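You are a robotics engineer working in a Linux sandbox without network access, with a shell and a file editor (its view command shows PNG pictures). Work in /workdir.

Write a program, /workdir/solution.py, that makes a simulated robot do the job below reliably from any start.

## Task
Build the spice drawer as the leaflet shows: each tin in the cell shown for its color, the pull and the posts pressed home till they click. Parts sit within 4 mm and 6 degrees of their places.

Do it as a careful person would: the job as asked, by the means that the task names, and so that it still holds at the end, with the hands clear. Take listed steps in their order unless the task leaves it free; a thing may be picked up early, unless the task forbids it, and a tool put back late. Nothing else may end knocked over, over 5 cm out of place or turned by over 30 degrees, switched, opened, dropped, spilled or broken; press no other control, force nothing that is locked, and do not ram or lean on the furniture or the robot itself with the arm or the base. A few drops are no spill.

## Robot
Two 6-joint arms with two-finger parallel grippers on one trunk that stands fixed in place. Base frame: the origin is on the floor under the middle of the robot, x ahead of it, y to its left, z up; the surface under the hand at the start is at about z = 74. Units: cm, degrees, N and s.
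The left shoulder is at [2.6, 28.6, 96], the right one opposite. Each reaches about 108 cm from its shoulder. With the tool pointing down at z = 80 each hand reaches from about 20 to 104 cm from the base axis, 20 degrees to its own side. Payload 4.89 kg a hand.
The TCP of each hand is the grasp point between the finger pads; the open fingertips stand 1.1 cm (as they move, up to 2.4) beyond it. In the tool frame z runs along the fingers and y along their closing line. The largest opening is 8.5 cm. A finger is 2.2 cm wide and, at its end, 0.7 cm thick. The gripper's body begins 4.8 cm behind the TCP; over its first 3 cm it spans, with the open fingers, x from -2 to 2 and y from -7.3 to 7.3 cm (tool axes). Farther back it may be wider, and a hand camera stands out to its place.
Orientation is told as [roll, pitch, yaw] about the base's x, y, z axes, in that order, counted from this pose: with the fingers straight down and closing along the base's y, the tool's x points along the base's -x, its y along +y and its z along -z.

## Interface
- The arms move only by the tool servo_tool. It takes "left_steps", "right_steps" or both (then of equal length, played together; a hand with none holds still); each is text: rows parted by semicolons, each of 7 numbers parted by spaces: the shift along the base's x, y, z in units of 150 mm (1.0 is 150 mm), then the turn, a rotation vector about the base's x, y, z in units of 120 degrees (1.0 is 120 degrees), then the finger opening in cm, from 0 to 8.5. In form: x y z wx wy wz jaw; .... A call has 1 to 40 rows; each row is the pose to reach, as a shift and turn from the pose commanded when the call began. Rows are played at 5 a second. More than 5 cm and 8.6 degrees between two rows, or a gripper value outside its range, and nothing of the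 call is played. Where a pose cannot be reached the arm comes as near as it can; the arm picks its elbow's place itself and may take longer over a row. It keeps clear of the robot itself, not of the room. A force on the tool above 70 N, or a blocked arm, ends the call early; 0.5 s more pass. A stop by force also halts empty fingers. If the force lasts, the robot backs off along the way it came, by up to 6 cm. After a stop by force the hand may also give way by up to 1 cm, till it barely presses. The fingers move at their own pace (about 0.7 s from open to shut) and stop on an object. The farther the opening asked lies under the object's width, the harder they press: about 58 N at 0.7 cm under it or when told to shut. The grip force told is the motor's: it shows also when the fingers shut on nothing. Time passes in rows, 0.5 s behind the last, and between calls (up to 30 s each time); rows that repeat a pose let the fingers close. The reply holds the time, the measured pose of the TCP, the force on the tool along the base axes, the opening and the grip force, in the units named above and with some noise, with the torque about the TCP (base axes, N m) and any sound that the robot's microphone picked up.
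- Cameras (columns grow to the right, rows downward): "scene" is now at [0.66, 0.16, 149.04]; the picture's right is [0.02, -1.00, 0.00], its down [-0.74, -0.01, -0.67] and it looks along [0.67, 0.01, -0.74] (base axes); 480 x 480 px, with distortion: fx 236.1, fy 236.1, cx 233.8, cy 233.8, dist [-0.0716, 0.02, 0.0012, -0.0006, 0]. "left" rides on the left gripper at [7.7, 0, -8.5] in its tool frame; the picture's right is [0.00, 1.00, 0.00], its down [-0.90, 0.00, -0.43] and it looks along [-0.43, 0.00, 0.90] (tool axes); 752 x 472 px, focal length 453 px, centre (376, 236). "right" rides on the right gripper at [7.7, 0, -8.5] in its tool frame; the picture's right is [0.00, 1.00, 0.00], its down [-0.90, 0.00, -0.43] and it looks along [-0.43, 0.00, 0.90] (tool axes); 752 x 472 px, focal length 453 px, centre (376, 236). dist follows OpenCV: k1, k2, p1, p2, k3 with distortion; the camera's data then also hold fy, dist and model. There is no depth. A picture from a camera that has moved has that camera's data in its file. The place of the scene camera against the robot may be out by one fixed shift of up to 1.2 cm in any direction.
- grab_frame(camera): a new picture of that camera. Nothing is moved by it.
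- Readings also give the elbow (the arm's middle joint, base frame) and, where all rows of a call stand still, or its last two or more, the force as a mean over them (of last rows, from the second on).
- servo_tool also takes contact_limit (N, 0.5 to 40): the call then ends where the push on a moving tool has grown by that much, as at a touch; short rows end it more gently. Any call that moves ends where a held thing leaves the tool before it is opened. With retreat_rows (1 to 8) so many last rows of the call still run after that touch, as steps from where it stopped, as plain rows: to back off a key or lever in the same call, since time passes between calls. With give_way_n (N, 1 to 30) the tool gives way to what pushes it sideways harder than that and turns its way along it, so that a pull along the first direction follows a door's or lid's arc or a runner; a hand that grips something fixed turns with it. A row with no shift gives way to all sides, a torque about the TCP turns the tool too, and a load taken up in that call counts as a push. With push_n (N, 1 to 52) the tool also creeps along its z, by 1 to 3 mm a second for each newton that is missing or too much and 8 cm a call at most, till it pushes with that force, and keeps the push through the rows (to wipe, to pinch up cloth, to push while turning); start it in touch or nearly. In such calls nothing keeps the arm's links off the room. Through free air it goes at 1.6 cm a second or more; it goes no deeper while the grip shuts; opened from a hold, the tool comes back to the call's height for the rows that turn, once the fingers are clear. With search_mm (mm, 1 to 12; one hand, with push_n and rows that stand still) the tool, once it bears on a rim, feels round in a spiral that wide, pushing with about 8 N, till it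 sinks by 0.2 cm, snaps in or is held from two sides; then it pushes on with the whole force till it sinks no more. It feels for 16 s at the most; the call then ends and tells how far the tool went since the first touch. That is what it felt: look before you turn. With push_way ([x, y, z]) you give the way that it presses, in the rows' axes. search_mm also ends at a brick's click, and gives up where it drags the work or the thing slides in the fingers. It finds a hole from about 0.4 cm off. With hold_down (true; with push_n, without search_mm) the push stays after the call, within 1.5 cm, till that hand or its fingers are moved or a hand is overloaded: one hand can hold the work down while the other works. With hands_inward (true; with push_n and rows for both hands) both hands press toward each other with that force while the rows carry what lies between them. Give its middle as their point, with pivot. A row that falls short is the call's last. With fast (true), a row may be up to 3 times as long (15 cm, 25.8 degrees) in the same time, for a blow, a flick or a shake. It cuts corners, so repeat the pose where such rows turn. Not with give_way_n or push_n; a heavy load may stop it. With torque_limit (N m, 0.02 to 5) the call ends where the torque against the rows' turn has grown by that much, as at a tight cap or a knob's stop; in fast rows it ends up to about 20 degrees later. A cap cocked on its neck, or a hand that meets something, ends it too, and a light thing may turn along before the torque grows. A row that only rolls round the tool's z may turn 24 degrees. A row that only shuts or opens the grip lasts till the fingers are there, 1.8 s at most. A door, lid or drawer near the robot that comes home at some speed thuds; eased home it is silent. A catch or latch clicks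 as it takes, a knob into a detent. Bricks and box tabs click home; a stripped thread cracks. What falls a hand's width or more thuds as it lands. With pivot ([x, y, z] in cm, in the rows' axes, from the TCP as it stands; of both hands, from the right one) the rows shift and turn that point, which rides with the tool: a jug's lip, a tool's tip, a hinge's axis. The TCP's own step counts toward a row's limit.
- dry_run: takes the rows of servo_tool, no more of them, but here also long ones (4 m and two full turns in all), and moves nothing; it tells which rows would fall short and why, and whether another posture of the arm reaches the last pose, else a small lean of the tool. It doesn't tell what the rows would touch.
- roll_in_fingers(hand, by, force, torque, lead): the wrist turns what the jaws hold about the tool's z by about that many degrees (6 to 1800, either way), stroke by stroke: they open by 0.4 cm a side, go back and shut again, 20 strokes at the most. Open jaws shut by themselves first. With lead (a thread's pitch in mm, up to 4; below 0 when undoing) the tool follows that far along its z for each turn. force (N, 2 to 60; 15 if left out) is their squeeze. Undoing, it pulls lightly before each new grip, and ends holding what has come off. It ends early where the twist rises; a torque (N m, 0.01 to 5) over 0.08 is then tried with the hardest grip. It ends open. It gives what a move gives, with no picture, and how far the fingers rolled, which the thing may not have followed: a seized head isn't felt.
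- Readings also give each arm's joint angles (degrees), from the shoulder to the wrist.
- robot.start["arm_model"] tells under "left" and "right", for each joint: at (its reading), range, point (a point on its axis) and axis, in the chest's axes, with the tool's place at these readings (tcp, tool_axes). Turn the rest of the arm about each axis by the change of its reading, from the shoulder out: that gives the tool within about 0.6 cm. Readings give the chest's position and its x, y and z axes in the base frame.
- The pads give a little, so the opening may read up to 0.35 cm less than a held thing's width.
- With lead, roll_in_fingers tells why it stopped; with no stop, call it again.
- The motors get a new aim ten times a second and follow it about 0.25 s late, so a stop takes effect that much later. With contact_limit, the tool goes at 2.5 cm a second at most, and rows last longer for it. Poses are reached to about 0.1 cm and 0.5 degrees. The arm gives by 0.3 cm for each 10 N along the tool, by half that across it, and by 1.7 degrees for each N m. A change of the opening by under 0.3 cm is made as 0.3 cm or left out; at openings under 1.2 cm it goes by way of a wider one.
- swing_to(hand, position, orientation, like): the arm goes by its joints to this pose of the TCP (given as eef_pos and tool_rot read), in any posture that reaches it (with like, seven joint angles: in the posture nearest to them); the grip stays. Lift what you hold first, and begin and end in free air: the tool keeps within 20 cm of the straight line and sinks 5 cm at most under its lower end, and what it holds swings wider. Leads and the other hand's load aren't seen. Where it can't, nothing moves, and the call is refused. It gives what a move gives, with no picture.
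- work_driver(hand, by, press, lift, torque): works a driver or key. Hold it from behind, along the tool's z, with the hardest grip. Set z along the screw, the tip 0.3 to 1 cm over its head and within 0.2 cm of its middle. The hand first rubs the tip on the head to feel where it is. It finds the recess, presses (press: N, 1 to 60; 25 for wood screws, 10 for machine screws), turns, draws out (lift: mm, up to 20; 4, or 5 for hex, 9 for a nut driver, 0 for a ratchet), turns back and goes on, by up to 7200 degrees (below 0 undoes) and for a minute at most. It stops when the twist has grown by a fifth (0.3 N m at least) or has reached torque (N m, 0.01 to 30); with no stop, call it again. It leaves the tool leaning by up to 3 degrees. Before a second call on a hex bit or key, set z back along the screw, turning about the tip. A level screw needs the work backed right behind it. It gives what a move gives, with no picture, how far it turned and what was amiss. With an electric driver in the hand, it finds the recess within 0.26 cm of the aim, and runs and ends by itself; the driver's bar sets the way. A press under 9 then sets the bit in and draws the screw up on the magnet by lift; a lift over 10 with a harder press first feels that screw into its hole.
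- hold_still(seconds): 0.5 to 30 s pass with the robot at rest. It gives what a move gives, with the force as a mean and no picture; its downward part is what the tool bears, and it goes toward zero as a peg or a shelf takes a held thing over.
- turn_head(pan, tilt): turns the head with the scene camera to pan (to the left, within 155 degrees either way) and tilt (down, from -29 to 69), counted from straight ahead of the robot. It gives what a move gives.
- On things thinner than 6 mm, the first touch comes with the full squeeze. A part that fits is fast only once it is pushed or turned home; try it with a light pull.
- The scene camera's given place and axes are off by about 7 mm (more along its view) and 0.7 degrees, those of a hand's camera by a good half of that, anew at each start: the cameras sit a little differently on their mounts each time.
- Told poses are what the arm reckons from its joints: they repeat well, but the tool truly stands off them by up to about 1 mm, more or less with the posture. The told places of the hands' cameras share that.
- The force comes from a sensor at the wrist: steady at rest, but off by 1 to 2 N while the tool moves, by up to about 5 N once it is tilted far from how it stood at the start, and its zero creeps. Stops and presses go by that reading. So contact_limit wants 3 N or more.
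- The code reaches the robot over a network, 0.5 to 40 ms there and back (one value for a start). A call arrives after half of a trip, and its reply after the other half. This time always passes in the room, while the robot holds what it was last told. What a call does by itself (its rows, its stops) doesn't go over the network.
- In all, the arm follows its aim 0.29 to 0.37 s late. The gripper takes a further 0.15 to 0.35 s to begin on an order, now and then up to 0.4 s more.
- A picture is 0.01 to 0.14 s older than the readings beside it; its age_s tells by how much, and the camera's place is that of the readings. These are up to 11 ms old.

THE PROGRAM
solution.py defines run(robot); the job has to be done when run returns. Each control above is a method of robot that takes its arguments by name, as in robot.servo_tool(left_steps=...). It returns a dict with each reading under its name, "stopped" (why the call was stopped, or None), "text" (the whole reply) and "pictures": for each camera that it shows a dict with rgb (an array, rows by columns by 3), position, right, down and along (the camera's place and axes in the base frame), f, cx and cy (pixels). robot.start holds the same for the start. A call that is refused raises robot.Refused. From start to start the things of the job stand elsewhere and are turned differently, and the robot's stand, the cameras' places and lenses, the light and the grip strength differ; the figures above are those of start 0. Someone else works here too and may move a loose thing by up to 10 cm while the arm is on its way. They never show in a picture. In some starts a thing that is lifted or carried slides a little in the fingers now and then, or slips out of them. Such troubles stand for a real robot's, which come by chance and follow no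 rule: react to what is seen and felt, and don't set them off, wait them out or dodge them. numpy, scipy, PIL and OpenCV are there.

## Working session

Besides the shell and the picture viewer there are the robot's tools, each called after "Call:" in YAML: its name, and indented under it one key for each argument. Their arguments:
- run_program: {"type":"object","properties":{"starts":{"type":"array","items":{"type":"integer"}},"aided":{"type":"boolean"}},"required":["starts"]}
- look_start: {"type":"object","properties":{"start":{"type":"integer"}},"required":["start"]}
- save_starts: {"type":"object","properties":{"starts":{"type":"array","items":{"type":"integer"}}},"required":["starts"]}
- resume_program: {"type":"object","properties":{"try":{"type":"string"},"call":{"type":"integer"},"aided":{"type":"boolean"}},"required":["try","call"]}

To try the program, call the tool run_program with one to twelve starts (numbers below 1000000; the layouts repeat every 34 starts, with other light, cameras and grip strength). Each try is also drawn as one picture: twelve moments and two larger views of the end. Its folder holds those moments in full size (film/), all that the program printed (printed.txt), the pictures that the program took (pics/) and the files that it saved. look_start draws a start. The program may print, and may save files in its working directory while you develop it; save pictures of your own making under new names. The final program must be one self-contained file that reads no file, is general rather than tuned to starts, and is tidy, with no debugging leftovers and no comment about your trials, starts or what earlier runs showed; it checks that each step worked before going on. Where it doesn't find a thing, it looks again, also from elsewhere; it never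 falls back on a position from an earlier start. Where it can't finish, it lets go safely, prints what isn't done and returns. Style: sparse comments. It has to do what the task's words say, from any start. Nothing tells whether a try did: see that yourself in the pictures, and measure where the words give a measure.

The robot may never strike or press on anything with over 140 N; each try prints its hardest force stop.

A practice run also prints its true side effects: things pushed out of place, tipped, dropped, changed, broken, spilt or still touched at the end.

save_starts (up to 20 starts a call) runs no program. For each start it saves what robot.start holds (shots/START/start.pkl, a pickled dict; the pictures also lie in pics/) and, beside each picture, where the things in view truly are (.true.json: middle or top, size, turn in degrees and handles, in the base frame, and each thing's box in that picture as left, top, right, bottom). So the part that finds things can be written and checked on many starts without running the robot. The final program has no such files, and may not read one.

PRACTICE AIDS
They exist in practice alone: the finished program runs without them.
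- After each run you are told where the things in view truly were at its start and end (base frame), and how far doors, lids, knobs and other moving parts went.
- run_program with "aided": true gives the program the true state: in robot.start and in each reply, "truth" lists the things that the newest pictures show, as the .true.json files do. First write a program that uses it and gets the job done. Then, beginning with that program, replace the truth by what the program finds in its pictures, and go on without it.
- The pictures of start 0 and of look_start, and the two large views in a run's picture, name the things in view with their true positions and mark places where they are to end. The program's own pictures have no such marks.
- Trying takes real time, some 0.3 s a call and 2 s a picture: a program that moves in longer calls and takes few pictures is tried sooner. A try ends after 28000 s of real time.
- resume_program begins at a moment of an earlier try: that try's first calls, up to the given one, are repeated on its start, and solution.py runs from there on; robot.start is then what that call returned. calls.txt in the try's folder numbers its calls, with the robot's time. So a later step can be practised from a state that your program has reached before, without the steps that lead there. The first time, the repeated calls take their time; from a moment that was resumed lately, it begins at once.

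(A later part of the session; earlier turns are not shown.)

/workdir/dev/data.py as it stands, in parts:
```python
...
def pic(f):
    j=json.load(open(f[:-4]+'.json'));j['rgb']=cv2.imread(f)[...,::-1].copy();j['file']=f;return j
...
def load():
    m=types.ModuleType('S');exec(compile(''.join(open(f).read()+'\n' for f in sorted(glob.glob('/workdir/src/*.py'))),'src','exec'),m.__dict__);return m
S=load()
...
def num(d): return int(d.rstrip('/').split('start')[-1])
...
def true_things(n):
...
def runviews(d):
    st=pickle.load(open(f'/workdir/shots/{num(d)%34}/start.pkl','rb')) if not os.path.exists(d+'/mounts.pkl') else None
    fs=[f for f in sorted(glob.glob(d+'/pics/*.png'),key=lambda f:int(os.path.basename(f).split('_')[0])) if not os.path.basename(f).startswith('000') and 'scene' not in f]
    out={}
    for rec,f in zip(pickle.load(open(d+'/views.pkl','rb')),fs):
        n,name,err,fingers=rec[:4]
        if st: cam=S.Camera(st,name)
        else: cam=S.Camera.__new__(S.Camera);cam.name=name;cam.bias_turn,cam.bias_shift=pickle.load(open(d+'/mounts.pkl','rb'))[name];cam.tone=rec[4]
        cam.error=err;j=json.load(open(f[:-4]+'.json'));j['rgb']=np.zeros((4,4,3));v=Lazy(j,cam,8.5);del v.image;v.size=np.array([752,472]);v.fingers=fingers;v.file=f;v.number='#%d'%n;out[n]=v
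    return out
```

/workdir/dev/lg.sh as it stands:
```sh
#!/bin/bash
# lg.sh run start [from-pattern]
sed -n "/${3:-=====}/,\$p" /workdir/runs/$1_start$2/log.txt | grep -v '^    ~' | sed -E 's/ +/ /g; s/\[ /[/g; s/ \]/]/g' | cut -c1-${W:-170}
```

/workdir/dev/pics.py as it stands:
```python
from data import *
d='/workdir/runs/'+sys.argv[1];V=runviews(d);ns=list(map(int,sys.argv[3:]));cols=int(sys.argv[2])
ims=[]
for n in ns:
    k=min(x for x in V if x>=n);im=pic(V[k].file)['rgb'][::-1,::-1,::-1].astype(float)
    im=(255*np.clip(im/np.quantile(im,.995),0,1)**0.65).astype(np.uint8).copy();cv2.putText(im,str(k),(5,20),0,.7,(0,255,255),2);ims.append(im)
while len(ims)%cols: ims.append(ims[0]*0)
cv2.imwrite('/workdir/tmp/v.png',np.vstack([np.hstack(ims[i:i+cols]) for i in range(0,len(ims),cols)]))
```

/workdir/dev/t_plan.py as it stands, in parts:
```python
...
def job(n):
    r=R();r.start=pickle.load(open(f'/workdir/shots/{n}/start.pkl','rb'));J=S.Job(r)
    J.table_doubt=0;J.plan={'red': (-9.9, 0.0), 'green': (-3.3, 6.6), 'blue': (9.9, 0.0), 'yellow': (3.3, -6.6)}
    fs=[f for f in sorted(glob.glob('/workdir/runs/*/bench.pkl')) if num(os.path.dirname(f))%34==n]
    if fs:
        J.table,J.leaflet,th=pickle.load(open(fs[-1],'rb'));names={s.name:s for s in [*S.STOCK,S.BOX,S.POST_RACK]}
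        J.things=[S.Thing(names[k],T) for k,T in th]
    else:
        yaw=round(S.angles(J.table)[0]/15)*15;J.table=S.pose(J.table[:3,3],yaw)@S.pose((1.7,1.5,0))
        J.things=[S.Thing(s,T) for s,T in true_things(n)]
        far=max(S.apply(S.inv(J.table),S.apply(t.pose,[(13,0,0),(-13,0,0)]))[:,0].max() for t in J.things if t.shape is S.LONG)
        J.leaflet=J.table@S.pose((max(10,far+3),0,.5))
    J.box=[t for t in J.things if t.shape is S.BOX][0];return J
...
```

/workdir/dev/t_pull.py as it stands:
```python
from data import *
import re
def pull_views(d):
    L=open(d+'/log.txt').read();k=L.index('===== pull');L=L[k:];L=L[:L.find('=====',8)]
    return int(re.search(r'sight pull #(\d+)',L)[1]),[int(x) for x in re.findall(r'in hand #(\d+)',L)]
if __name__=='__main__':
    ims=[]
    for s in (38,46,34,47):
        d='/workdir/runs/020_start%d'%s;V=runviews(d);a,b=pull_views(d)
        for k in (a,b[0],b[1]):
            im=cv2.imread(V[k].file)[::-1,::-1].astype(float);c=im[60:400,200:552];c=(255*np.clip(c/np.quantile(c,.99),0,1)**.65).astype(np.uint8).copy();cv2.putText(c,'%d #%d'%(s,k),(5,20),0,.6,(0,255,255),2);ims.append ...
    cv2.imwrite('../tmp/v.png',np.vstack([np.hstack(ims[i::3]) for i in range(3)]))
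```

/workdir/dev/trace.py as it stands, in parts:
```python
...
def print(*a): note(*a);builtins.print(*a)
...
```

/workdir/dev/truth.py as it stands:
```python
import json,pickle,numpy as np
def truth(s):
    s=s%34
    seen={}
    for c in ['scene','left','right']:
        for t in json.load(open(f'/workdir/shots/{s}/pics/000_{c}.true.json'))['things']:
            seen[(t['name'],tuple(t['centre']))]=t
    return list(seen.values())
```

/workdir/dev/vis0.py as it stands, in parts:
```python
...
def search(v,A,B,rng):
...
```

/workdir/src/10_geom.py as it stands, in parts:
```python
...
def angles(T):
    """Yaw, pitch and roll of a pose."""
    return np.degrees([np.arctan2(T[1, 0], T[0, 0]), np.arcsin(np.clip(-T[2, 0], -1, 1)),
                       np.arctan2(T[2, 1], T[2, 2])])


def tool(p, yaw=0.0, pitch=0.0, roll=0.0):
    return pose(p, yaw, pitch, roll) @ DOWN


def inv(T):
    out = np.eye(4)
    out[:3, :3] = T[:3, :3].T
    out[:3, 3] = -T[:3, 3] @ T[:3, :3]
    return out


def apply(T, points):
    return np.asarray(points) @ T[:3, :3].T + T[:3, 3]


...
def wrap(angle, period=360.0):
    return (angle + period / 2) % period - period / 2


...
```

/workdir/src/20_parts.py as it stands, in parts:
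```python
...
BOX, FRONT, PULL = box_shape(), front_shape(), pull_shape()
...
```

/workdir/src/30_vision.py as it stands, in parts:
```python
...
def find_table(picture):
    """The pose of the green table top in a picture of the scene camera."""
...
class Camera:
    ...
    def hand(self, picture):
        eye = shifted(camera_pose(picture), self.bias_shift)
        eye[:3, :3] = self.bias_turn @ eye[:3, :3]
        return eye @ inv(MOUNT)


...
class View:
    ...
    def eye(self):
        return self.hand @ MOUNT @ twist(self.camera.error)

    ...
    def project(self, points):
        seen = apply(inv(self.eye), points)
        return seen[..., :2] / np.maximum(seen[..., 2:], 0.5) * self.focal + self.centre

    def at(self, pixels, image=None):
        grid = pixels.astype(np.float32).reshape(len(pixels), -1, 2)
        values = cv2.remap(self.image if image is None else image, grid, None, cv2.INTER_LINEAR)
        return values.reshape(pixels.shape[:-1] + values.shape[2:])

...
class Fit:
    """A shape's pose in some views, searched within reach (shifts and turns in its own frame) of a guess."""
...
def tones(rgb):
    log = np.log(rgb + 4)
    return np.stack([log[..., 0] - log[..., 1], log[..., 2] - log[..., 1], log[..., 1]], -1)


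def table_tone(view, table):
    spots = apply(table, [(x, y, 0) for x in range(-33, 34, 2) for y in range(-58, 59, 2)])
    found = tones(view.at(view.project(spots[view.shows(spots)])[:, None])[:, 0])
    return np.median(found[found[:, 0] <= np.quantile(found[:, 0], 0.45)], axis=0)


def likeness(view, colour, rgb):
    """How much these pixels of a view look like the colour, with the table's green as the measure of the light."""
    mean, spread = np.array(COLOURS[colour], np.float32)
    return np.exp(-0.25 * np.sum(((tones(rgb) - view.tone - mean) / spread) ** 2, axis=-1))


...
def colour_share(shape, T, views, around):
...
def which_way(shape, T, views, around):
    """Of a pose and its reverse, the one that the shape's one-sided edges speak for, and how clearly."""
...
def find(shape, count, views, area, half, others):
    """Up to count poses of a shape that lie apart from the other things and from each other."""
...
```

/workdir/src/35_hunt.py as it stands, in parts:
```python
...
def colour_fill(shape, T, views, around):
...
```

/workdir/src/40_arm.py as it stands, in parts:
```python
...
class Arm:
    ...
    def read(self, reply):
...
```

View /workdir/tmp/v.png

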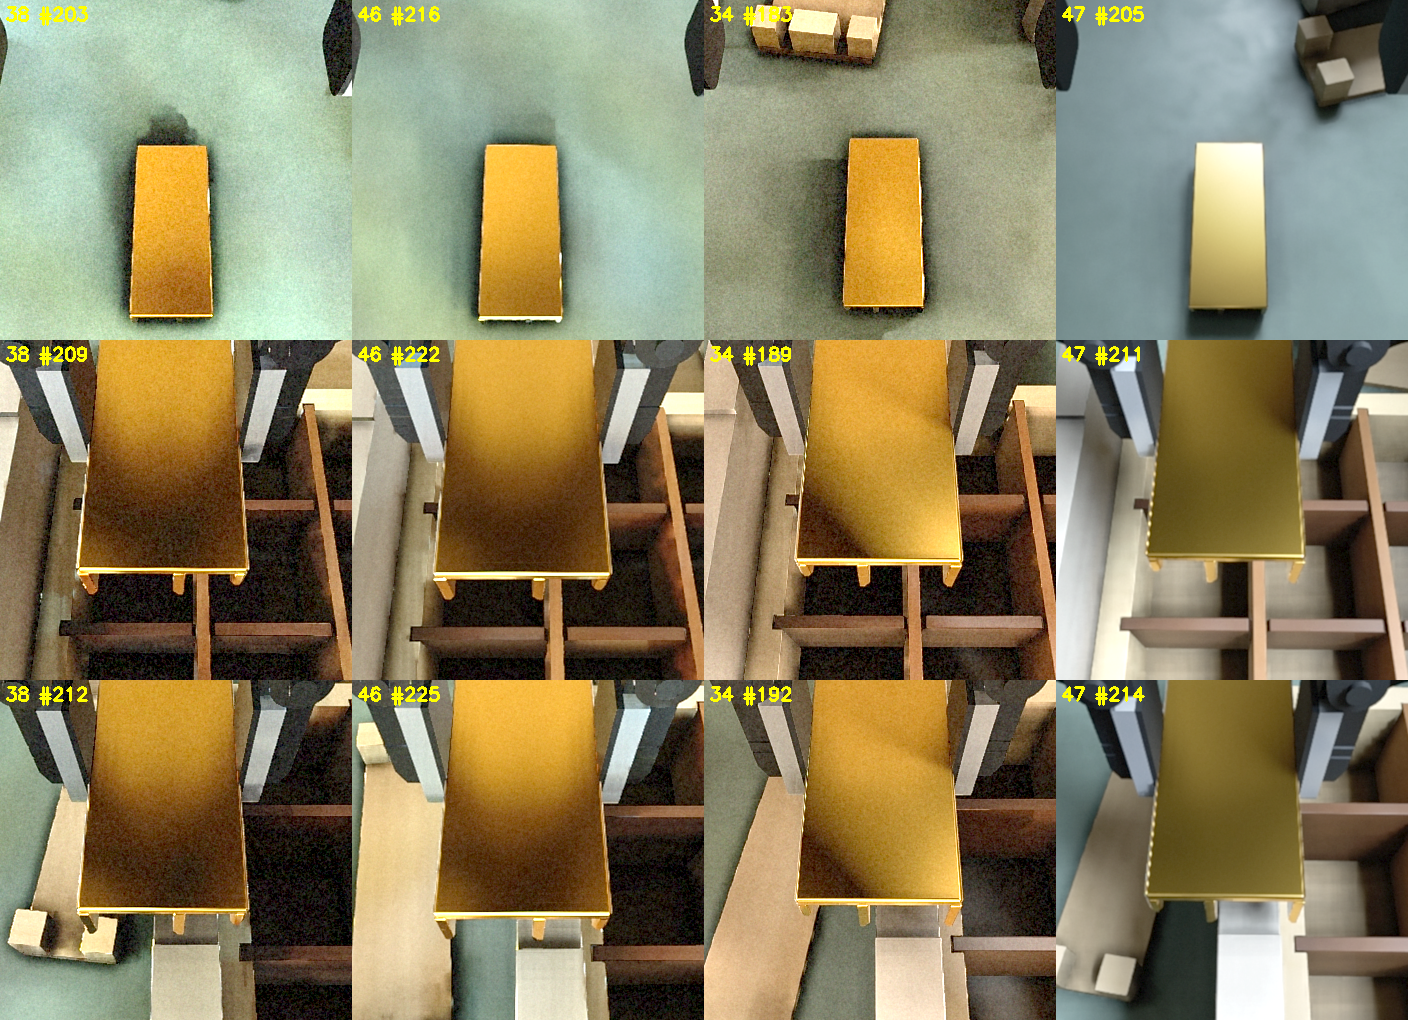

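```bash
cd /workdir/dev; cat > t_way.py <<'E'
from t_pull import *
for d in sorted(glob.glob('/workdir/runs/0[12][3790]_*')):
    if not os.path.exists(d+'/bench.pkl') or not os.path.exists(d+'/mounts.pkl'): continue
    n=num(d)%34;tt={s.name:S.angles(T)[0] for s,T in true_things(n)};L=open(d+'/log.txt').read();out=[]
    for name in ('box','front','pull'):
        ms=[(float(a),float(b)) for a,b in re.findall(r'which way %s (\S+) (\S+)'%name,L[:L.index('=====')])]
        out.append(name+' '+' '.join('%d'%round(m*(1 if abs(S.wrap(a-tt[name]))<90 else -1)) for a,m in ms))
    if '===== pull' in L and '019' not in d:
        V=runviews(d);a,b=pull_views(d);ok=1 if abs(S.wrap(ms[-1][0]-tt['pull']))<90 else -1
        g=re.search(r'chose pull.*grip \[(.*?)\] \[(.*?)\]',L);grip=S.tool(np.array(g[1].split(),float),*np.array(g[2].split(),float))
        for k in b[:2]:
            v=V[k];T=v.hand@S.inv(grip);T=S.Fit(S.PULL,T,[v],(.3,.2,.3,0,2,1)).pose;P,m=S.which_way(S.PULL,T,[v],[])
            pts=np.array([(x,-.385,z) for x in (-4.5,4.5) for z in np.arange(-1.7,-.6,.1)]);c=[]
            for U in (T,T@S.PULL.reverse):
                W=S.apply(U,pts);W=W[np.argsort(np.linalg.norm(W-v.eye[:3,3],axis=1))[:11]];c.append(S.likeness(v,'gold',v.at(v.project(W)[:,None])[:,0]).mean())
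            out.append('hand %.1f col %.2f/%.2f'%(m*ok*(1 if P is T else -1),*c[::ok]))
    print(d[-11:],' | '.join(out))
E
python3 t_way.py
```

```text
/017_start1 box 20 | front 32 | pull 3 16 | hand 6.7 col 0.04/0.00 | hand 6.8 col 0.82/0.00Traceback (most recent call last):
  File "/workdir/dev/t_way.py", line 10, in <module>
    g=re.search(r'chose pull.*grip \[(.*?)\] \[(.*?)\]',L);grip=S.tool(np.array(g[1].split(),float),*np.array(g[2].split(),float))
                                                                                ~^^^
TypeError: 'NoneType' object is not subscriptable
```

```bash
cd /workdir/dev; sed -i "s/if '===== pull' in L and/if 'chose pull' in L and/" t_way.py; python3 t_way.py 2>&1 | tail -32
```

```text
/017_start1 box 20 | front 32 | pull 3 16 | hand 6.7 col 0.04/0.00 | hand 6.8 col 0.82/0.00
017_start11 box 23 | front 28 | pull 12
017_start14 box 10 | front 30 | pull 1 4 6 14 | hand 4.1 col 0.03/0.01 | hand 3.2 col 0.38/0.01
017_start19 box 9 | front 18 | pull 14 | hand 6.1 col 0.00/0.00 | hand 5.5 col 0.23/0.00
017_start21 box 23 | front 42 | pull 11 | hand 3.7 col 0.24/0.00 | hand 5.5 col 0.47/0.01
017_start22 box 32 | front 23 | pull 15 | hand 7.3 col 0.06/0.00 | hand 7.1 col 0.37/0.03
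017_start23 box 24 | front 27 | pull 5 5 10
017_start26 box 13 | front 31 | pull 3 7 13 | hand 5.5 col 0.02/0.00 | hand 8.1 col 0.39/0.11
017_start29 box 10 | front 40 | pull 29 | hand 5.5 col 0.02/0.00 | hand 6.2 col 0.62/0.00
017_start31 box 8 12 | front 2 7 6 13 | pull 32 | hand 4.7 col 0.04/0.00 | hand 3.9 col 0.50/0.00
017_start33 box 20 | front 32 | pull 27 | hand 0.0 col 0.76/0.85 | hand 0.1 col 0.27/0.16
/017_start5 box 20 | front 7 4 14 | pull 12 | hand 4.4 col 0.07/0.00 | hand 5.4 col 0.50/0.00
/019_start0 box 16 | front 17 | pull 27
019_start17 box 15 | front 31 | pull 16
/019_start2 box 11 | front 41 | pull 22
019_start21 box 24 | front 50 | pull 16
/019_start3 box 21 | front 15 | pull 36
/019_start8 box 15 | front 32 | pull 9
020_start34 box 25 | front 44 | pull 25 | hand 5.9 col 0.73/0.00 | hand 5.3 col 0.25/0.00
020_start36 box 15 | front 45 | pull -1 10 | hand 6.9 col 0.55/0.01
020_start37 box 23 | front 36 | pull 59 | hand 4.0 col 0.74/0.00 | hand 6.9 col 0.18/0.00
020_start38 box 19 | front 28 | pull -13 | hand -0.7 col 0.54/0.00 | hand -0.4 col 0.50/0.00
020_start40 box 23 | front 51 | pull 21 | hand 2.0 col 0.08/0.04 | hand 1.6 col 0.31/0.07
020_start43 box 25 | front 36 | pull 29 | hand 5.2 col 0.20/0.05 | hand 2.3 col 0.05/0.01
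020_start44 box 17 | front 48 | pull 42 | hand 3.4 col 0.85/0.00 | hand 4.6 col 0.43/0.01
020_start46 box 11 | front 14 | pull -4 0 -9 4 -6 7 -6 | hand -0.4 col 0.49/0.00 | hand 2.1 col 0.45/0.00
020_start47 box 11 | front 55 | pull 35 | hand 4.5 col 0.49/0.00 | hand 7.8 col 0.36/0.00
020_start49 box 14 | front 31 | pull 10 | hand 5.7 col 0.30/0.00 | hand 5.4 col 0.08/0.00
020_start50 box 8 8 10 | front 37 | pull 24 | hand 3.8 col 0.09/0.00 | hand 6.8 col 0.02/0.00
```

```bash
cd /workdir/dev; cat > t_way2.py <<'E'
from t_pull import *
for d in sorted(glob.glob('/workdir/runs/0[12][370]_*')):
    if not os.path.exists(d+'/bench.pkl') or not os.path.exists(d+'/mounts.pkl'): continue
    n=num(d)%34;tt={s.name:S.angles(T)[0] for s,T in true_things(n)};L=open(d+'/log.txt').read();out=[]
    ms=[(float(a),float(b)) for a,b in re.findall(r'which way pull (\S+) (\S+)',L[:L.find('=====')])]
    if 'chose pull' in L:
        V=runviews(d);a,b=pull_views(d);ok=1 if abs(S.wrap(ms[-1][0]-tt['pull']))<90 else -1
        g=re.search(r'chose pull.*grip \[(.*?)\] \[(.*?)\]',L);grip=S.tool(np.array(g[1].split(),float),*np.array(g[2].split(),float))
        for k in b[:2]:
            v=V[k];T=v.hand@S.inv(grip);T=S.Fit(S.PULL,T,[v],(.1,.25,0,0,0,.6)).pose
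            end=4.5*np.sign(S.apply(S.inv(T),v.eye[:3,3])[0])
            spots=np.array([[(end,y,z) for z in np.linspace(-1.6,-.8,9)] for y in (-.385,.385)])
            yellow=-S.tones(v.at(v.project(S.apply(T,spots))).mean(1))[:,1]
            out.append('%.2f (%.2f %.2f)'%(ok*(yellow[0]-yellow[1]),*yellow))
        print(d[-11:],g[2],' | '.join(out))
E
python3 t_way2.py; python3 pics.py 020_start41 4 3 5 7 9 26 28 30 50 ; python3 -c "
import cv2;im=cv2.imread('/workdir/tmp/v.png');cv2.imwrite('/workdir/tmp/v.png',cv2.resize(im,None,fx=.6,fy=.6,interpolation=cv2.INTER_AREA))"
```

```text
/017_start1  0. -0.  0. 0.54 (0.65 0.11) | 1.05 (1.19 0.14)
017_start14  0. 10.  0. 0.26 (0.54 0.28) | 0.47 (0.83 0.36)
017_start19 180.  10.   0. 0.10 (0.37 0.27) | 0.55 (0.83 0.28)
017_start21  0. -0.  0. 0.70 (0.88 0.18) | 0.60 (0.77 0.17)
017_start22  0. -0.  0. 0.55 (0.54 -0.01) | 0.47 (0.67 0.20)
017_start26 180.  -0.   0. 0.44 (0.60 0.16) | 0.43 (0.98 0.55)
017_start29 180.  -0.   0. 0.33 (0.47 0.14) | 0.70 (0.82 0.12)
017_start31 180.  -0.   0. 0.48 (0.53 0.06) | 0.55 (0.81 0.26)
017_start33 180.  20.   0. -0.07 (1.15 1.22) | 0.12 (0.97 0.85)
/017_start5 180.  -0.   0. 0.47 (0.55 0.09) | 0.82 (0.82 0.00)
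020_start34 180.  -0.   0. 1.18 (1.19 0.01) | 0.68 (1.00 0.32)
020_start36 180.  -0.   0. 0.80 (1.04 0.24)
020_start37 180.  -0.   0. 0.90 (0.96 0.06) | 0.78 (0.79 0.01)
020_start38 180.  -0.   0. 1.34 (-0.07 1.27) | 0.62 (0.34 0.97)
020_start40 180.  10.   0. 0.22 (0.61 0.38) | 0.47 (0.79 0.33)
020_start43 180.  10.   0. 0.25 (0.70 0.44) | 0.22 (0.56 0.33)
020_start44 180. -10.   0. 0.95 (1.06 0.11) | 0.74 (0.85 0.12)
020_start46 180.  -0.   0. 1.19 (0.12 1.31) | 0.75 (0.13 0.87)
020_start47 180.  -0.   0. 0.56 (0.75 0.19) | 0.78 (0.78 -0.01)
020_start49 180.  -0.   0. 0.68 (0.84 0.16) | 0.52 (0.66 0.13)
020_start50  0. -0.  0. 0.50 (0.64 0.14) | 0.31 (0.37 0.06)
```

View /workdir/tmp/v.png

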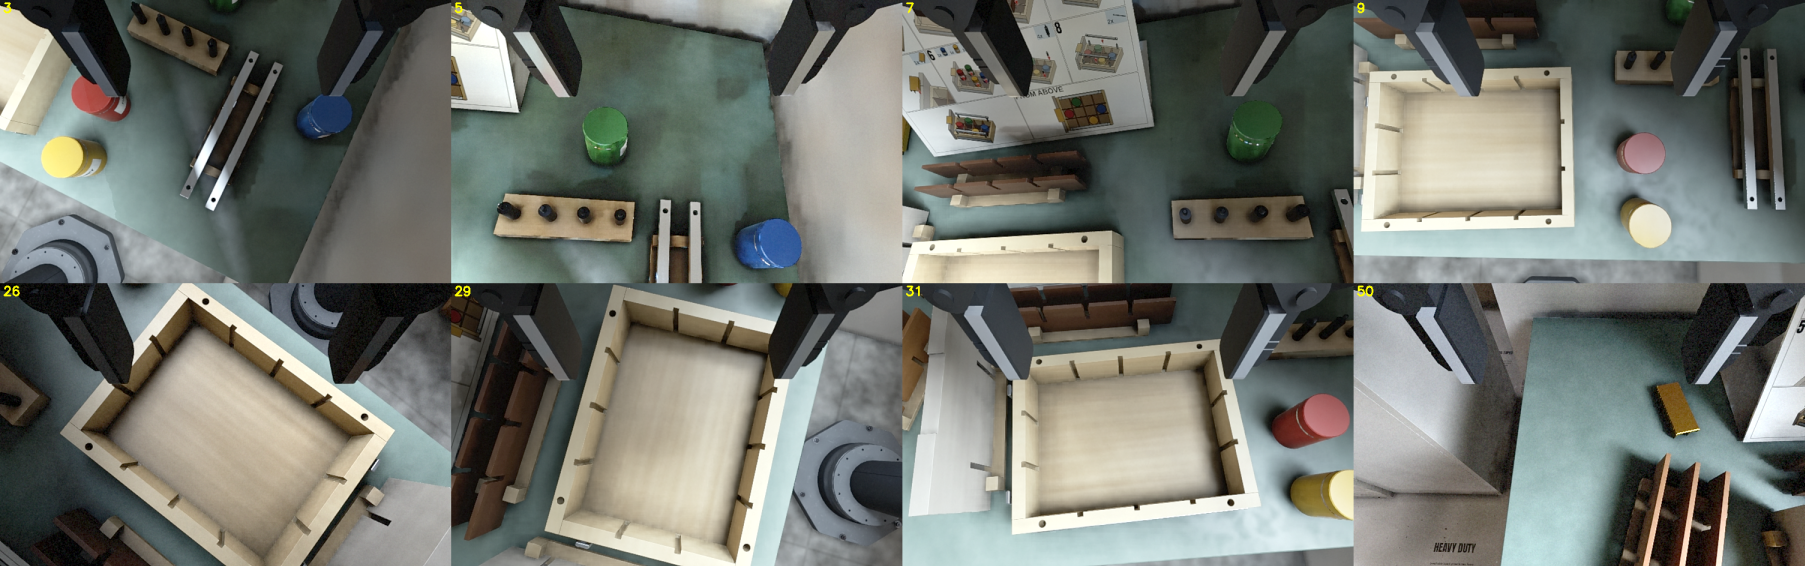

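```bash
cd /workdir/dev; cat > t_find.py <<'E'
from data import *
import re
def survey(d):
    V=runviews(d);n=num(d)%34
    st=[f for f in glob.glob(d+'/pics/000*scene.png')]
    table=pickle.load(open(d+'/bench.pkl','rb'))[0] if os.path.exists(d+'/bench.pkl') else S.find_table(pic(st[0]))
    ks=sorted(V);sv=[V[k] for k in ks[:8]]
    last={h:V[[k for k in ks if V[k].camera.name==h][min(12,sum(V[k].camera.name==h for k in ks)-1)]].camera.error for h in ('left','right')}
    for v in sv: v.camera.error=last[v.camera.name];v.tone=S.table_tone(v,table)
    return sv,table,true_things(n)
if __name__=='__main__':
  for d in sys.argv[1:]:
    sv,table,tt=survey('/workdir/runs/'+d);out=[]
    for sh,T in tt:
        if sh is S.POST: continue
        around=[(U,s.solids) for s,U in tt if U is not T and s is S.BOX];f=S.Fit(sh,T,sv,(.8,.8,0,0,0,3*bool(sh.period)),around)
        out.append('%s %.2f/%.2f/%.2f'%(sh.name[:3],f.quality,S.colour_share(sh,f.pose,sv,around),S.colour_fill(sh,f.pose,sv,around)))
    print(d[9:],' '.join(out),flush=True)
E
python3 t_find.py $(cd ../runs; ls -d 020_*) | sed 's/0\././g'
```

```text
34 box .81/.80/.63 lon .68/.86/.68 lon .54/.85/.43 sho .75/.76/.54 sho .74/.75/.39 sho .73/.66/.34 fro .72/.76/.48 red .63/.73/.64 gre .65/.87/.72 yel .67/.64/.56 blu .52/.89/.80 rai .75/.75/.77 rai .77/.71/.73 pul .54/.87/.77 pos .63/.47/.49
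36 box .55/.80/.63 lon .42/.82/.57 lon .40/.78/.35 sho .62/.78/.50 sho .52/.81/.41 sho .52/.74/.31 fro .60/.84/.60 red .63/.81/.65 gre .63/.91/.64 yel .68/.81/.77 blu .66/.86/.70 rai .74/.79/.80 rai .89/.75/.78 pul .47/.88/.80 pos .85/.43/.50
37 box .78/.63/.60 lon .57/.75/.67 lon .55/.70/.40 sho .75/.83/.58 sho .76/.77/.46 sho .77/.71/.55 fro .65/.90/.54 red .66/.60/.58 gre .58/.78/.71 yel .73/.72/.72 blu .60/.72/.66 rai .81/.76/.77 rai .79/.75/.74 pul .68/.73/.65 pos .82/.34/.42
38 box .69/.83/.55 lon .43/.74/.29 lon .44/.72/.17 sho .74/.63/.39 sho .72/.68/.38 sho .69/.75/.41 fro .71/.78/.53 red .69/.80/.68 gre .61/.83/.62 yel .57/.84/.65 blu .62/.90/.78 rai .84/.78/.80 rai .84/.77/.79 pul .53/.79/.69 pos .80/.42/.54
40 box .76/.81/.59 lon .58/.77/.65 lon .50/.79/.36 sho .71/.58/.41 sho .65/.69/.38 sho .65/.67/.26 fro .79/.83/.65 red .67/.77/.65 gre .49/.69/.60 yel .70/.79/.74 blu .50/.88/.70 rai .74/.80/.86 rai .77/.71/.75 pul .66/.81/.71 pos .74/.43/.56
41 box .72/.58/.58 lon .54/.61/.46 lon .41/.69/.26 sho .66/.84/.59 sho .67/.82/.59 sho .58/.77/.51 fro .59/.76/.44 red .60/.36/.39 gre .61/.83/.70 yel .54/.13/.22 blu .70/.82/.76 rai .85/.64/.69 rai .89/.56/.59 pos .79/.37/.39
43 box .73/.84/.58 lon .68/.80/.64 lon .56/.82/.38 sho .62/.73/.37 sho .63/.79/.47 sho .58/.77/.40 fro .64/.87/.57 red .59/.67/.60 gre .73/.81/.71 yel .60/.80/.70 blu .59/.92/.79 rai .78/.79/.82 rai .79/.78/.82 pul .62/.95/.79 pos .78/.51/.60
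44 box .76/.55/.55 lon .70/.69/.54 lon .68/.78/.49 sho .71/.87/.60 sho .81/.81/.50 sho .79/.78/.53 fro .75/.92/.53 red .61/.43/.40 gre .44/.59/.57 yel .54/.18/.22 blu .51/.75/.66 rai .75/.49/.49 rai .83/.56/.55 pul .70/.72/.62 pos .82/.34/.33
46 box .56/.83/.57 lon .54/.76/.44 lon .51/.79/.26 sho .57/.77/.41 sho .48/.78/.40 sho .46/.87/.41 fro .44/.80/.58 red .62/.68/.57 gre .58/.76/.78 yel .62/.86/.75 blu .55/.93/.80 rai .57/.78/.85 rai .57/.78/.82 pul .47/.90/.79 pos .66/.38/.40
47 box .85/.58/.57 lon .67/.60/.49 lon .60/.64/.33 sho .75/.81/.60 sho .69/.71/.49 sho .67/.65/.52 fro .62/.85/.50 red .70/.52/.53 gre .51/.19/.21 yel .53/.28/.28 blu .53/.70/.64 rai .86/.66/.68 rai .80/.75/.77 pul .65/.79/.67 pos .83/.30/.37
49 box .75/.47/.38 lon .52/.45/.14 lon .45/.39/.11 sho .63/.59/.63 sho .65/.52/.50 sho .67/.53/.43 fro .71/.70/.51 red .69/.66/.60 gre .60/.83/.66 yel .70/.69/.41 blu .57/.90/.79 rai .90/.65/.70 rai .82/.79/.80 pul .50/.40/.35 pos .83/.42/.49
50 box .65/.59/.48 lon .42/.60/.34 lon .41/.61/.18 sho .67/.65/.54 sho .58/.58/.58 sho .65/.56/.58 fro .76/.66/.46 red .65/.68/.59 gre .58/.80/.54 yel .64/.85/.68 blu .54/.70/.62 rai .82/.82/.85 rai .82/.79/.83 pul .61/.56/.52 pos .77/.43/.48
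```

```bash
cd /workdir; cat tmp/falls.log; wc -l tmp/f0.txt; awk '{k=$2" "$3; n[k]++; if($4=="NONE")a[k]++; if($4=="NORELAY")b[k]++} END{for(k in n) print k, n[k], "none",a[k]+0,"norelay",b[k]+0}' tmp/f0.txt | sort; for s in 34 36 37 40 43 44 47 49 50; do echo $s $(grep -E 'TROUBLE|SLID|^draw|pressed home' runs/020_start$s/log.txt | cut -c1-60); done
```

```text
543 tmp/f0.txt
long onbox 54 none 0 norelay 0
long table 14 none 10 norelay 0
post cell 57 none 54 norelay 1
post floor 2 none 2 norelay 0
post onbox 5 none 3 norelay 0
post table 72 none 7 norelay 0
pull onbox 2 none 0 norelay 0
pull table 31 none 1 norelay 0
rail onbox 8 none 0 norelay 0
rail table 60 none 2 norelay 0
short onbox 39 none 0 norelay 0
short table 63 none 36 norelay 0
tin floor 10 none 10 norelay 0
tin onbox 47 none 1 norelay 0
tin table 79 none 1 norelay 0
34
36 pressed home 0.13 0 TROUBLE the box is not where it was
37 pressed home 0.02 0
40
43 pressed home 0.02 0 pressed home 0.24 0 SLID
44
47 TROUBLE the rail slipped out of the fingers
49
50
```

```bash
cd /workdir; W=140 dev/lg.sh 020 36 | grep -B7 -A16 'TROUBLE' | grep -v depth; echo; W=140 dev/lg.sh 020 43 | grep -B12 -A3 'pressed home' | grep -v -E 'depth|sweep'; W=140 dev/lg.sh 020 43 | grep -B6 -A8 SLID | grep -v depth; echo;  W=140 dev/lg.sh 020 47 | grep -B3 -A10 'TROUBLE' | grep -v depth;
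```

```text
 left 0.05
seated #190 q 0.89 n 62 [-0.05 -0.09 0.08 0. -0.37 -0.13]
===== pull
chose pull left 1.7 w 3.8 grip [0. 0. 1.] [180. -0. 0.] at [98.96 -0. 0.] 5.8 0
sight pull #192 q 0.66 n 51 [-0.08 -0.06 -0.11]
in hand #198 q 0.66 n 42 [-0.01 -0. 0.06] loose 0.69 [0.03 -0.04 0.69]
box q 0.48 n 54 [0.02 0.04 -0.01 0.11] [0.01 0.01 0.02 0.05]
TROUBLE the box is not where it was
box again q 0.64 [0.29 -0.03 0. -0. -0. -0.17]
again pull [0.07 -0.02 0. -0. 0. -0.46]
===== pull
chose pull left 1.7 w 3.8 grip [0. 0. 1.] [180. -0. 0.] at [98.39 -0. 0.] 5.8 0
sight pull #224 q 0.63 n 52 [-0.02 0.01 0.41]
in hand #230 q 0.61 n 43 [0.02 -0.02 0.11] loose 0.67 [0.02 -0.02 0.69]
box q 0.51 n 53 [-0.02 0. -0.02 0.07] [0.01 0.01 0.02 0.05]
in hand #233 q 0.60 n 43 [0.02 -0.01 0.09] loose 0.64 [0.02 -0.03 0.4]
base q 0.76 n 12 [-0.08 -0.13 0. -0.04] [0.01 0.01 0.02 0.11]
 left 0.19

base q 0.82 n 142 [-0.02 0.01 -0.01 0.] [0. 0. 0. 0.02]
 left 0.47
seated #86 q 0.79 n 68 [-0.05 -0.02 0.01 -0. -1.02 0.18]
 press 0.0 [-1.8 -1. 7.6] 0
 press 0.0 [-3.4 -2.2 13.4] 0
 pressed home 0.02 0
===== short divider
chose short divider left 0.6 w 0.6 grip [5.5 -0. -0.01] [180. -0. 0.] at [-1.95 -0. 0.] 2.2 0
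sight short divider #97 q 0.85 n 102 [-0.04 0.01 0.06]
--
base q 0.75 n 91 [-0.02 0.03 -0.01 -0.06] [0.01 0.01 0.01 0.03]
 left 0.27
seated #119 q 0.95 n 45 [-0. 0. 0.62 0. 0.53 0.05]
 press -0.01 [-2.1 0.6 9.2] 0
 press -0.02 [-3.7 2. 15.4] 0
 pressed home 0.24 0
===== short divider
chose short divider left 0.0 w 0.6 grip [5.5 -0. -0.01] [180. -0. 0.] at [-2.04 -0. 0.] 2.2 0
sight short divider #129 q 0.84 n 75 [0.01 -0.06 0.11]
===== pull
chose pull left 2.7 w 3.8 grip [-0.22 0. 0.98] [180. 10. 0.] at [-129.34 10. 0.] 5.8 0
sight pull #205 q 0.76 n 42 [-0.1 -0.04 -0.08]
in hand #211 q 0.49 n 38 [-0.02 0. -0.18] loose 0.76 [-0.07 -0.28 -2.26]
box q 0.66 n 94 [-0.01 -0.05 -0. -0.14] [0.01 0.01 0.02 0.03]
in hand #214 q 0.48 n 38 [-0.02 -0.01 -0.33] loose 0.80 [-0.17 -0.41 4.93]
 SLID
base q 0.84 n 16 [-0.06 -0.06 0. -0.03] [0.01 0.01 0.02 0.11]
 left 0.09

===== rail
chose rail right 1.6 w 1.4 grip [4.4 -0. 1.1] [180. -0. 0.] at [-14.46 0. -0.] 2.6 0
sight rail #451 q 0.91 n 108 [0.01 0.03 0.]
TROUBLE the rail slipped out of the fingers
box again q 0.83 [-0. 0.03 -0. -0. 0. 0.06]
again rail [-0. -0. 0. -0. -0. -0.05]
hunt rail ['#478', '#480', '#482'] q 0.73 off 0.1 [71.17 -49.98 76.18] [-0. -0.1 0.99]
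found rail [71.17 -49.98 76.1] [-14.52 0. -0.01]
===== rail
chose rail right 1.6 w 1.4 grip [-4.4 0. 1.1] [0. -0. 0.] at [-14.52 0. -0.01] 2.6 0
sight rail #484 q 0.92 n 107 [0.03 0.03 0.01]
in hand #490 q 0.62 n 38 [-0. -0.06 0.06] loose 0.69 [-0.08 -0. 0.83]
box q 0.87 n 89 [0. -0. 0.04 0.04] [0.01 0. 0.01 0.04]
in hand #493 q 0.63 n 38 [-0.01 -0.05 0.13] loose 0.82 [-0.11 -0.2 2.47]
```

```bash
cd /workdir; python3 - <<'E'
import glob,re,numpy as np
for d in sorted(glob.glob('runs/020_*')+glob.glob('runs/017_*')):
    L=open(d+'/log.txt').read()
    cal=re.findall(r'calibrated (\w)\w+ \[(.*?)\] \d+ \[(.*?)\]',L)
    out=[]
    for blk in L.split('===== ')[1:]:
        m=re.search(r'chose .*? (left|right) ',blk);l=re.findall(r'  left (\S+)',blk)
        if m and l: out.append('%s%s%d'%(blk[0],m[1][0].upper(),round(100*float(l[-1]))))
    print(d[5:].replace('_start',' '),' '.join('%s%.2f(%.1f)'%(a,float(p.split()[2])-80.2,float(e.split()[2])) for a,e,p in cal),' '.join(out))
E
grep -A14 "sight rail #451" runs/020_start47/log.txt | cut -c1-220
```

```text
017 1 l0.04(-0.3) r0.05(-0.2) lL-1 lR-4 sL-2 sL-2 sL1 fL-5 pL7 bR-6 yR-7 gR-2 rR-5 pR4 pR10 pR9 pR7 rR-5 rR-3
017 11 l0.06(0.8) r0.04(-0.1) lL-8 lL-6 sL-6 sL-3 sL-4 fL19
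017 14 l0.12(-0.6) r0.02(0.6) lR-6 lR-4 sL-9 sL-8 sL-9 fL-9 pL-1 bR-3 yR-4 gR-1 rR-7 pR7 pR7 pR10 pR9 rR-5 rR-4
017 19 r-0.01(0.1) l-0.10(0.8) lR4 lR2 sR7 sR10 sR10 fR5 pR37 bR2 yR2 gR1 rR-4 pR11 pR16 pR12 pR17 rR8 rR-1
017 21 l0.00(-0.4) r0.03(0.5) lL0 lL2 sL1 sL1 sL0 fL41 pL42 bL0 yR4 gR0 rR-5 pR9 pR11 pR20 pR1 rR-8 rR-2
017 22 l0.07(0.1) r0.07(0.4) lL-12 lL-12 sL-4 sL-9 sL-4 fL-8 pL6 bR-9 yR-7 gR-5 rR-9 pR3 pR4 pR9 pR6 rR-9 rR-12
017 23 l0.31(-0.5) r0.37(-1.4) lL-11 lR262
017 26 l0.13(-0.9) r-0.11(0.1) lL-15 lL-14 sL-12 sL-15 sL-13 fL-11 pL-2 bR13 yR12 gR9 rR10 pR29 pR27 pR26 pR25 rR12 rR10
017 29 l-0.08(-0.1) r-0.07(0.0) lR4 lR1 sL7 sL7 sL42 fL8 pL42 bR4 yR4 gR5 rR1 pR19 pR18 pR15 pR19 rR14 rR15
017 31 l-0.04(0.5) r0.18(1.4) lL4 lR-15 sL9 sL5 sL6 fL-1 pL13 bR-14 yR-11 gR-14 rR-8 pR-6 pR-5 pR-1 pR-1 rR-11 rR-7
017 33 l0.02(-1.0) r-0.07(0.6) lL-4 lR4 sL-4 sL3 sL-1 fR3 pL8 bR5 yR2 gR6 rR5
017 5 l0.04(0.9) r0.18(-0.0) lL-6 lR10 sL-6 sL-4 sL-3 fL-3 pL12 bR-17 yR-9 gR-9 rR-16 pR-5 pR15 pR-3 pR3 rR-9 rR-14
020 34 l0.00(-0.2) r0.10(-0.0) lL-5 lR-10 sL0 sL2 sL2 fL-2 pL8 bR-8 yR-7 gR-5 rR-5 pR5 pR6 pR0 pR4 rR-5 rR-8
020 36 l-0.10(1.0) r-0.02(-0.5) lL3 lL73 sL12 sL8 sL9 fL5 pL19 bR-2 yR1 gR0 rL1 pR11 pR11 pR12 pR9 rR1 rR1
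020 37 l-0.10(-0.7) r-0.04(0.2) lR53 lR1 sL10 sL12 sL17 fL12 pL23 bR4 yR5 gR5 rR5 pR12 pR17 pR19 pR24 rR3 rR1
020 38 l0.04(-0.0) r0.13(-0.4) lR-10 lR8 sL-3 sL-4 sL-2 fL-8 pL147 pL153 pL150 pL145 pL141 pL166 pL145 pL144 pL150
020 40 l0.03(0.5) r0.10(-0.0) lR-6 lR-8 sL-4 sL-5 sL-3 fL-2 pL8 bR-5 yR-8 gR-8 rR-10 pR5 pR5 pR-4 pR5 rR-6 rR-13
020 41 l0.16(0.1) r0.00(-0.2) 
020 43 l-0.18(0.5) r-0.09(0.7) lR4 lR47 sL27 sL17 sL15 fL17 pL9 bR5 yR10 gR7 rR7 pR18 pR20 pR19 pR17 rR6 rR8
020 44 l-0.02(0.2) r-0.09(0.5) lL4 lL1 sL7 sL1 sL8 fL0 pL14 bR15 yR13 gR12 rR10 pR22 pR24 pR23 pR22 rR7 rR9
020 46 l0.30(0.1) r0.16(-0.3) lL-12 lL-11 sL-18 sL-14 sL20 fL-12 pL131 pL140 pL132 pL141 pL133 pL135 pL143 pL133 pL134
020 47 l0.08(-0.8) r0.03(-1.0) lR-3 lR-5 sL-10 sL-10 sL-7 fL-6 pL3 bR-6 yR-3 gR-1 rR-7 pR5 pR4 pR2 pR8 rR-5 rR3
020 49 l0.04(0.0) r0.02(-0.8) lL-5 lL-3 sL1 sL-3 sL0 fL-6 pL8 bR-6 yR-2 gR-3 rL-4 pR14 pR20 pR11 pR17 rR-3 rR-1
020 50 l-0.01(-0.4) r-0.01(0.7) lR1 lR2 sL5 sL1 sL5 fL0 pL14 bR-1 yR6 gR-3 rR1 pR13 pR19 pR17 pR14 rR4 rR0
sight rail #451 q 0.91 n 108 [0.01 0.03 0.  ]
    ~452 t: 725.1 r [ 66.96 -48.81  80.55] [-14.5  -0.    0. ] e [0.06 0.05] F [1.  0.1 0.2] M [-0.02  0.14  0.01] w 2.62  
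    ~453 t: 727.1 r [ 66.94 -48.82  77.72] [-14.5  -0.    0. ] e [0.03 0.05] F [1.2 0.3 0. ] M [-0.05  0.17  0.02] w 2.62 {'contact_limit': 5} 
    ~454 t: 729.1 r [ 66.94 -48.82  77.72] [-14.5  -0.    0. ] e [0. 0.] F [ 1.1  0.2 -0.2] M [-0.05  0.17  0.03] w 1.41  
    ~455 t: 730.2 r [ 66.96 -48.83  79.52] [-14.5  -0.    0. ] e [0.1 0. ] F [ 0.7  0.8 -0.7] M [-0.14  0.09  0.01] w 0.0  stopped in row 3 (right hand): the held thing left the tool; the commanded pose is now the measur
TROUBLE the rail slipped out of the fingers
    ~456 t: 732.2 r [ 66.95 -48.82  79.53] [-14.5  -0.    0. ] e [0.02 0.  ] F [ 0.7  0.4 -0.3] M [-0.08  0.09  0.01] w 2.08  
    ~457 t: 733.4 r [ 66.92 -48.85  81.85] [-14.5  -0.    0. ] e [0.05 0.  ] F [ 0.7  0.3 -0.2] M [-0.04  0.09 -0.01] w 2.08  
    ~458 t: 735.2 r [ 66.89 -48.83  86.84] [-14.5  -0.1  -0.1] e [0.04 0.14] F [0.5 0.4 0.1] M [-0.05  0.09  0.  ] w 8.51  
    ~459 t: 737.3 r [ 74.4  -43.96 107.23] [-0.1 20.   0. ] e [0.05 0.1 ] F [ 0.2  0.3 -0.5] M [-0.01  0.05  0.02] w 8.51  
    ~461 t: 738.7 r [ 87.71 -43.95 105.33] [-0.1  0.2 -0.1] e [0.12 0.25] F [ 0.9  0.4 -0.5] M [-0.08  0.09  0.  ] w 8.51  
    ~463 t: 740.6 r [ 87.68 -22.2  104.87] [ 0.   0.1 12.1] e [0.11 0.14] F [ 1.2 -0.5 -0.5] M [0.08 0.17 0.06] w 8.51  
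    ~465 t: 742.2 r [ 74.36 -16.   107.32] [ 0.3 19.7  0.2] e [0.1  0.42] F [ 1.1  0.1 -0.9] M [0.02 0.19 0.  ] w 8.51  
    ~467 t: 745.1 r [ 40.   -41.93 105.91] [ 0.  -0.  -0.1] e [0.11 0.1 ] F [1.  0.5 0.2] M [-0.04  0.12  0.01] w 8.51  
    ~468 t: 747.9 l [ 68.96  11.96 106.78] [ 0.2 10.   0.3] e [0.04 0.33] F [-0.9  0.4 -0.8] M [-0.05 -0.07  0.04] w 8.51  
```

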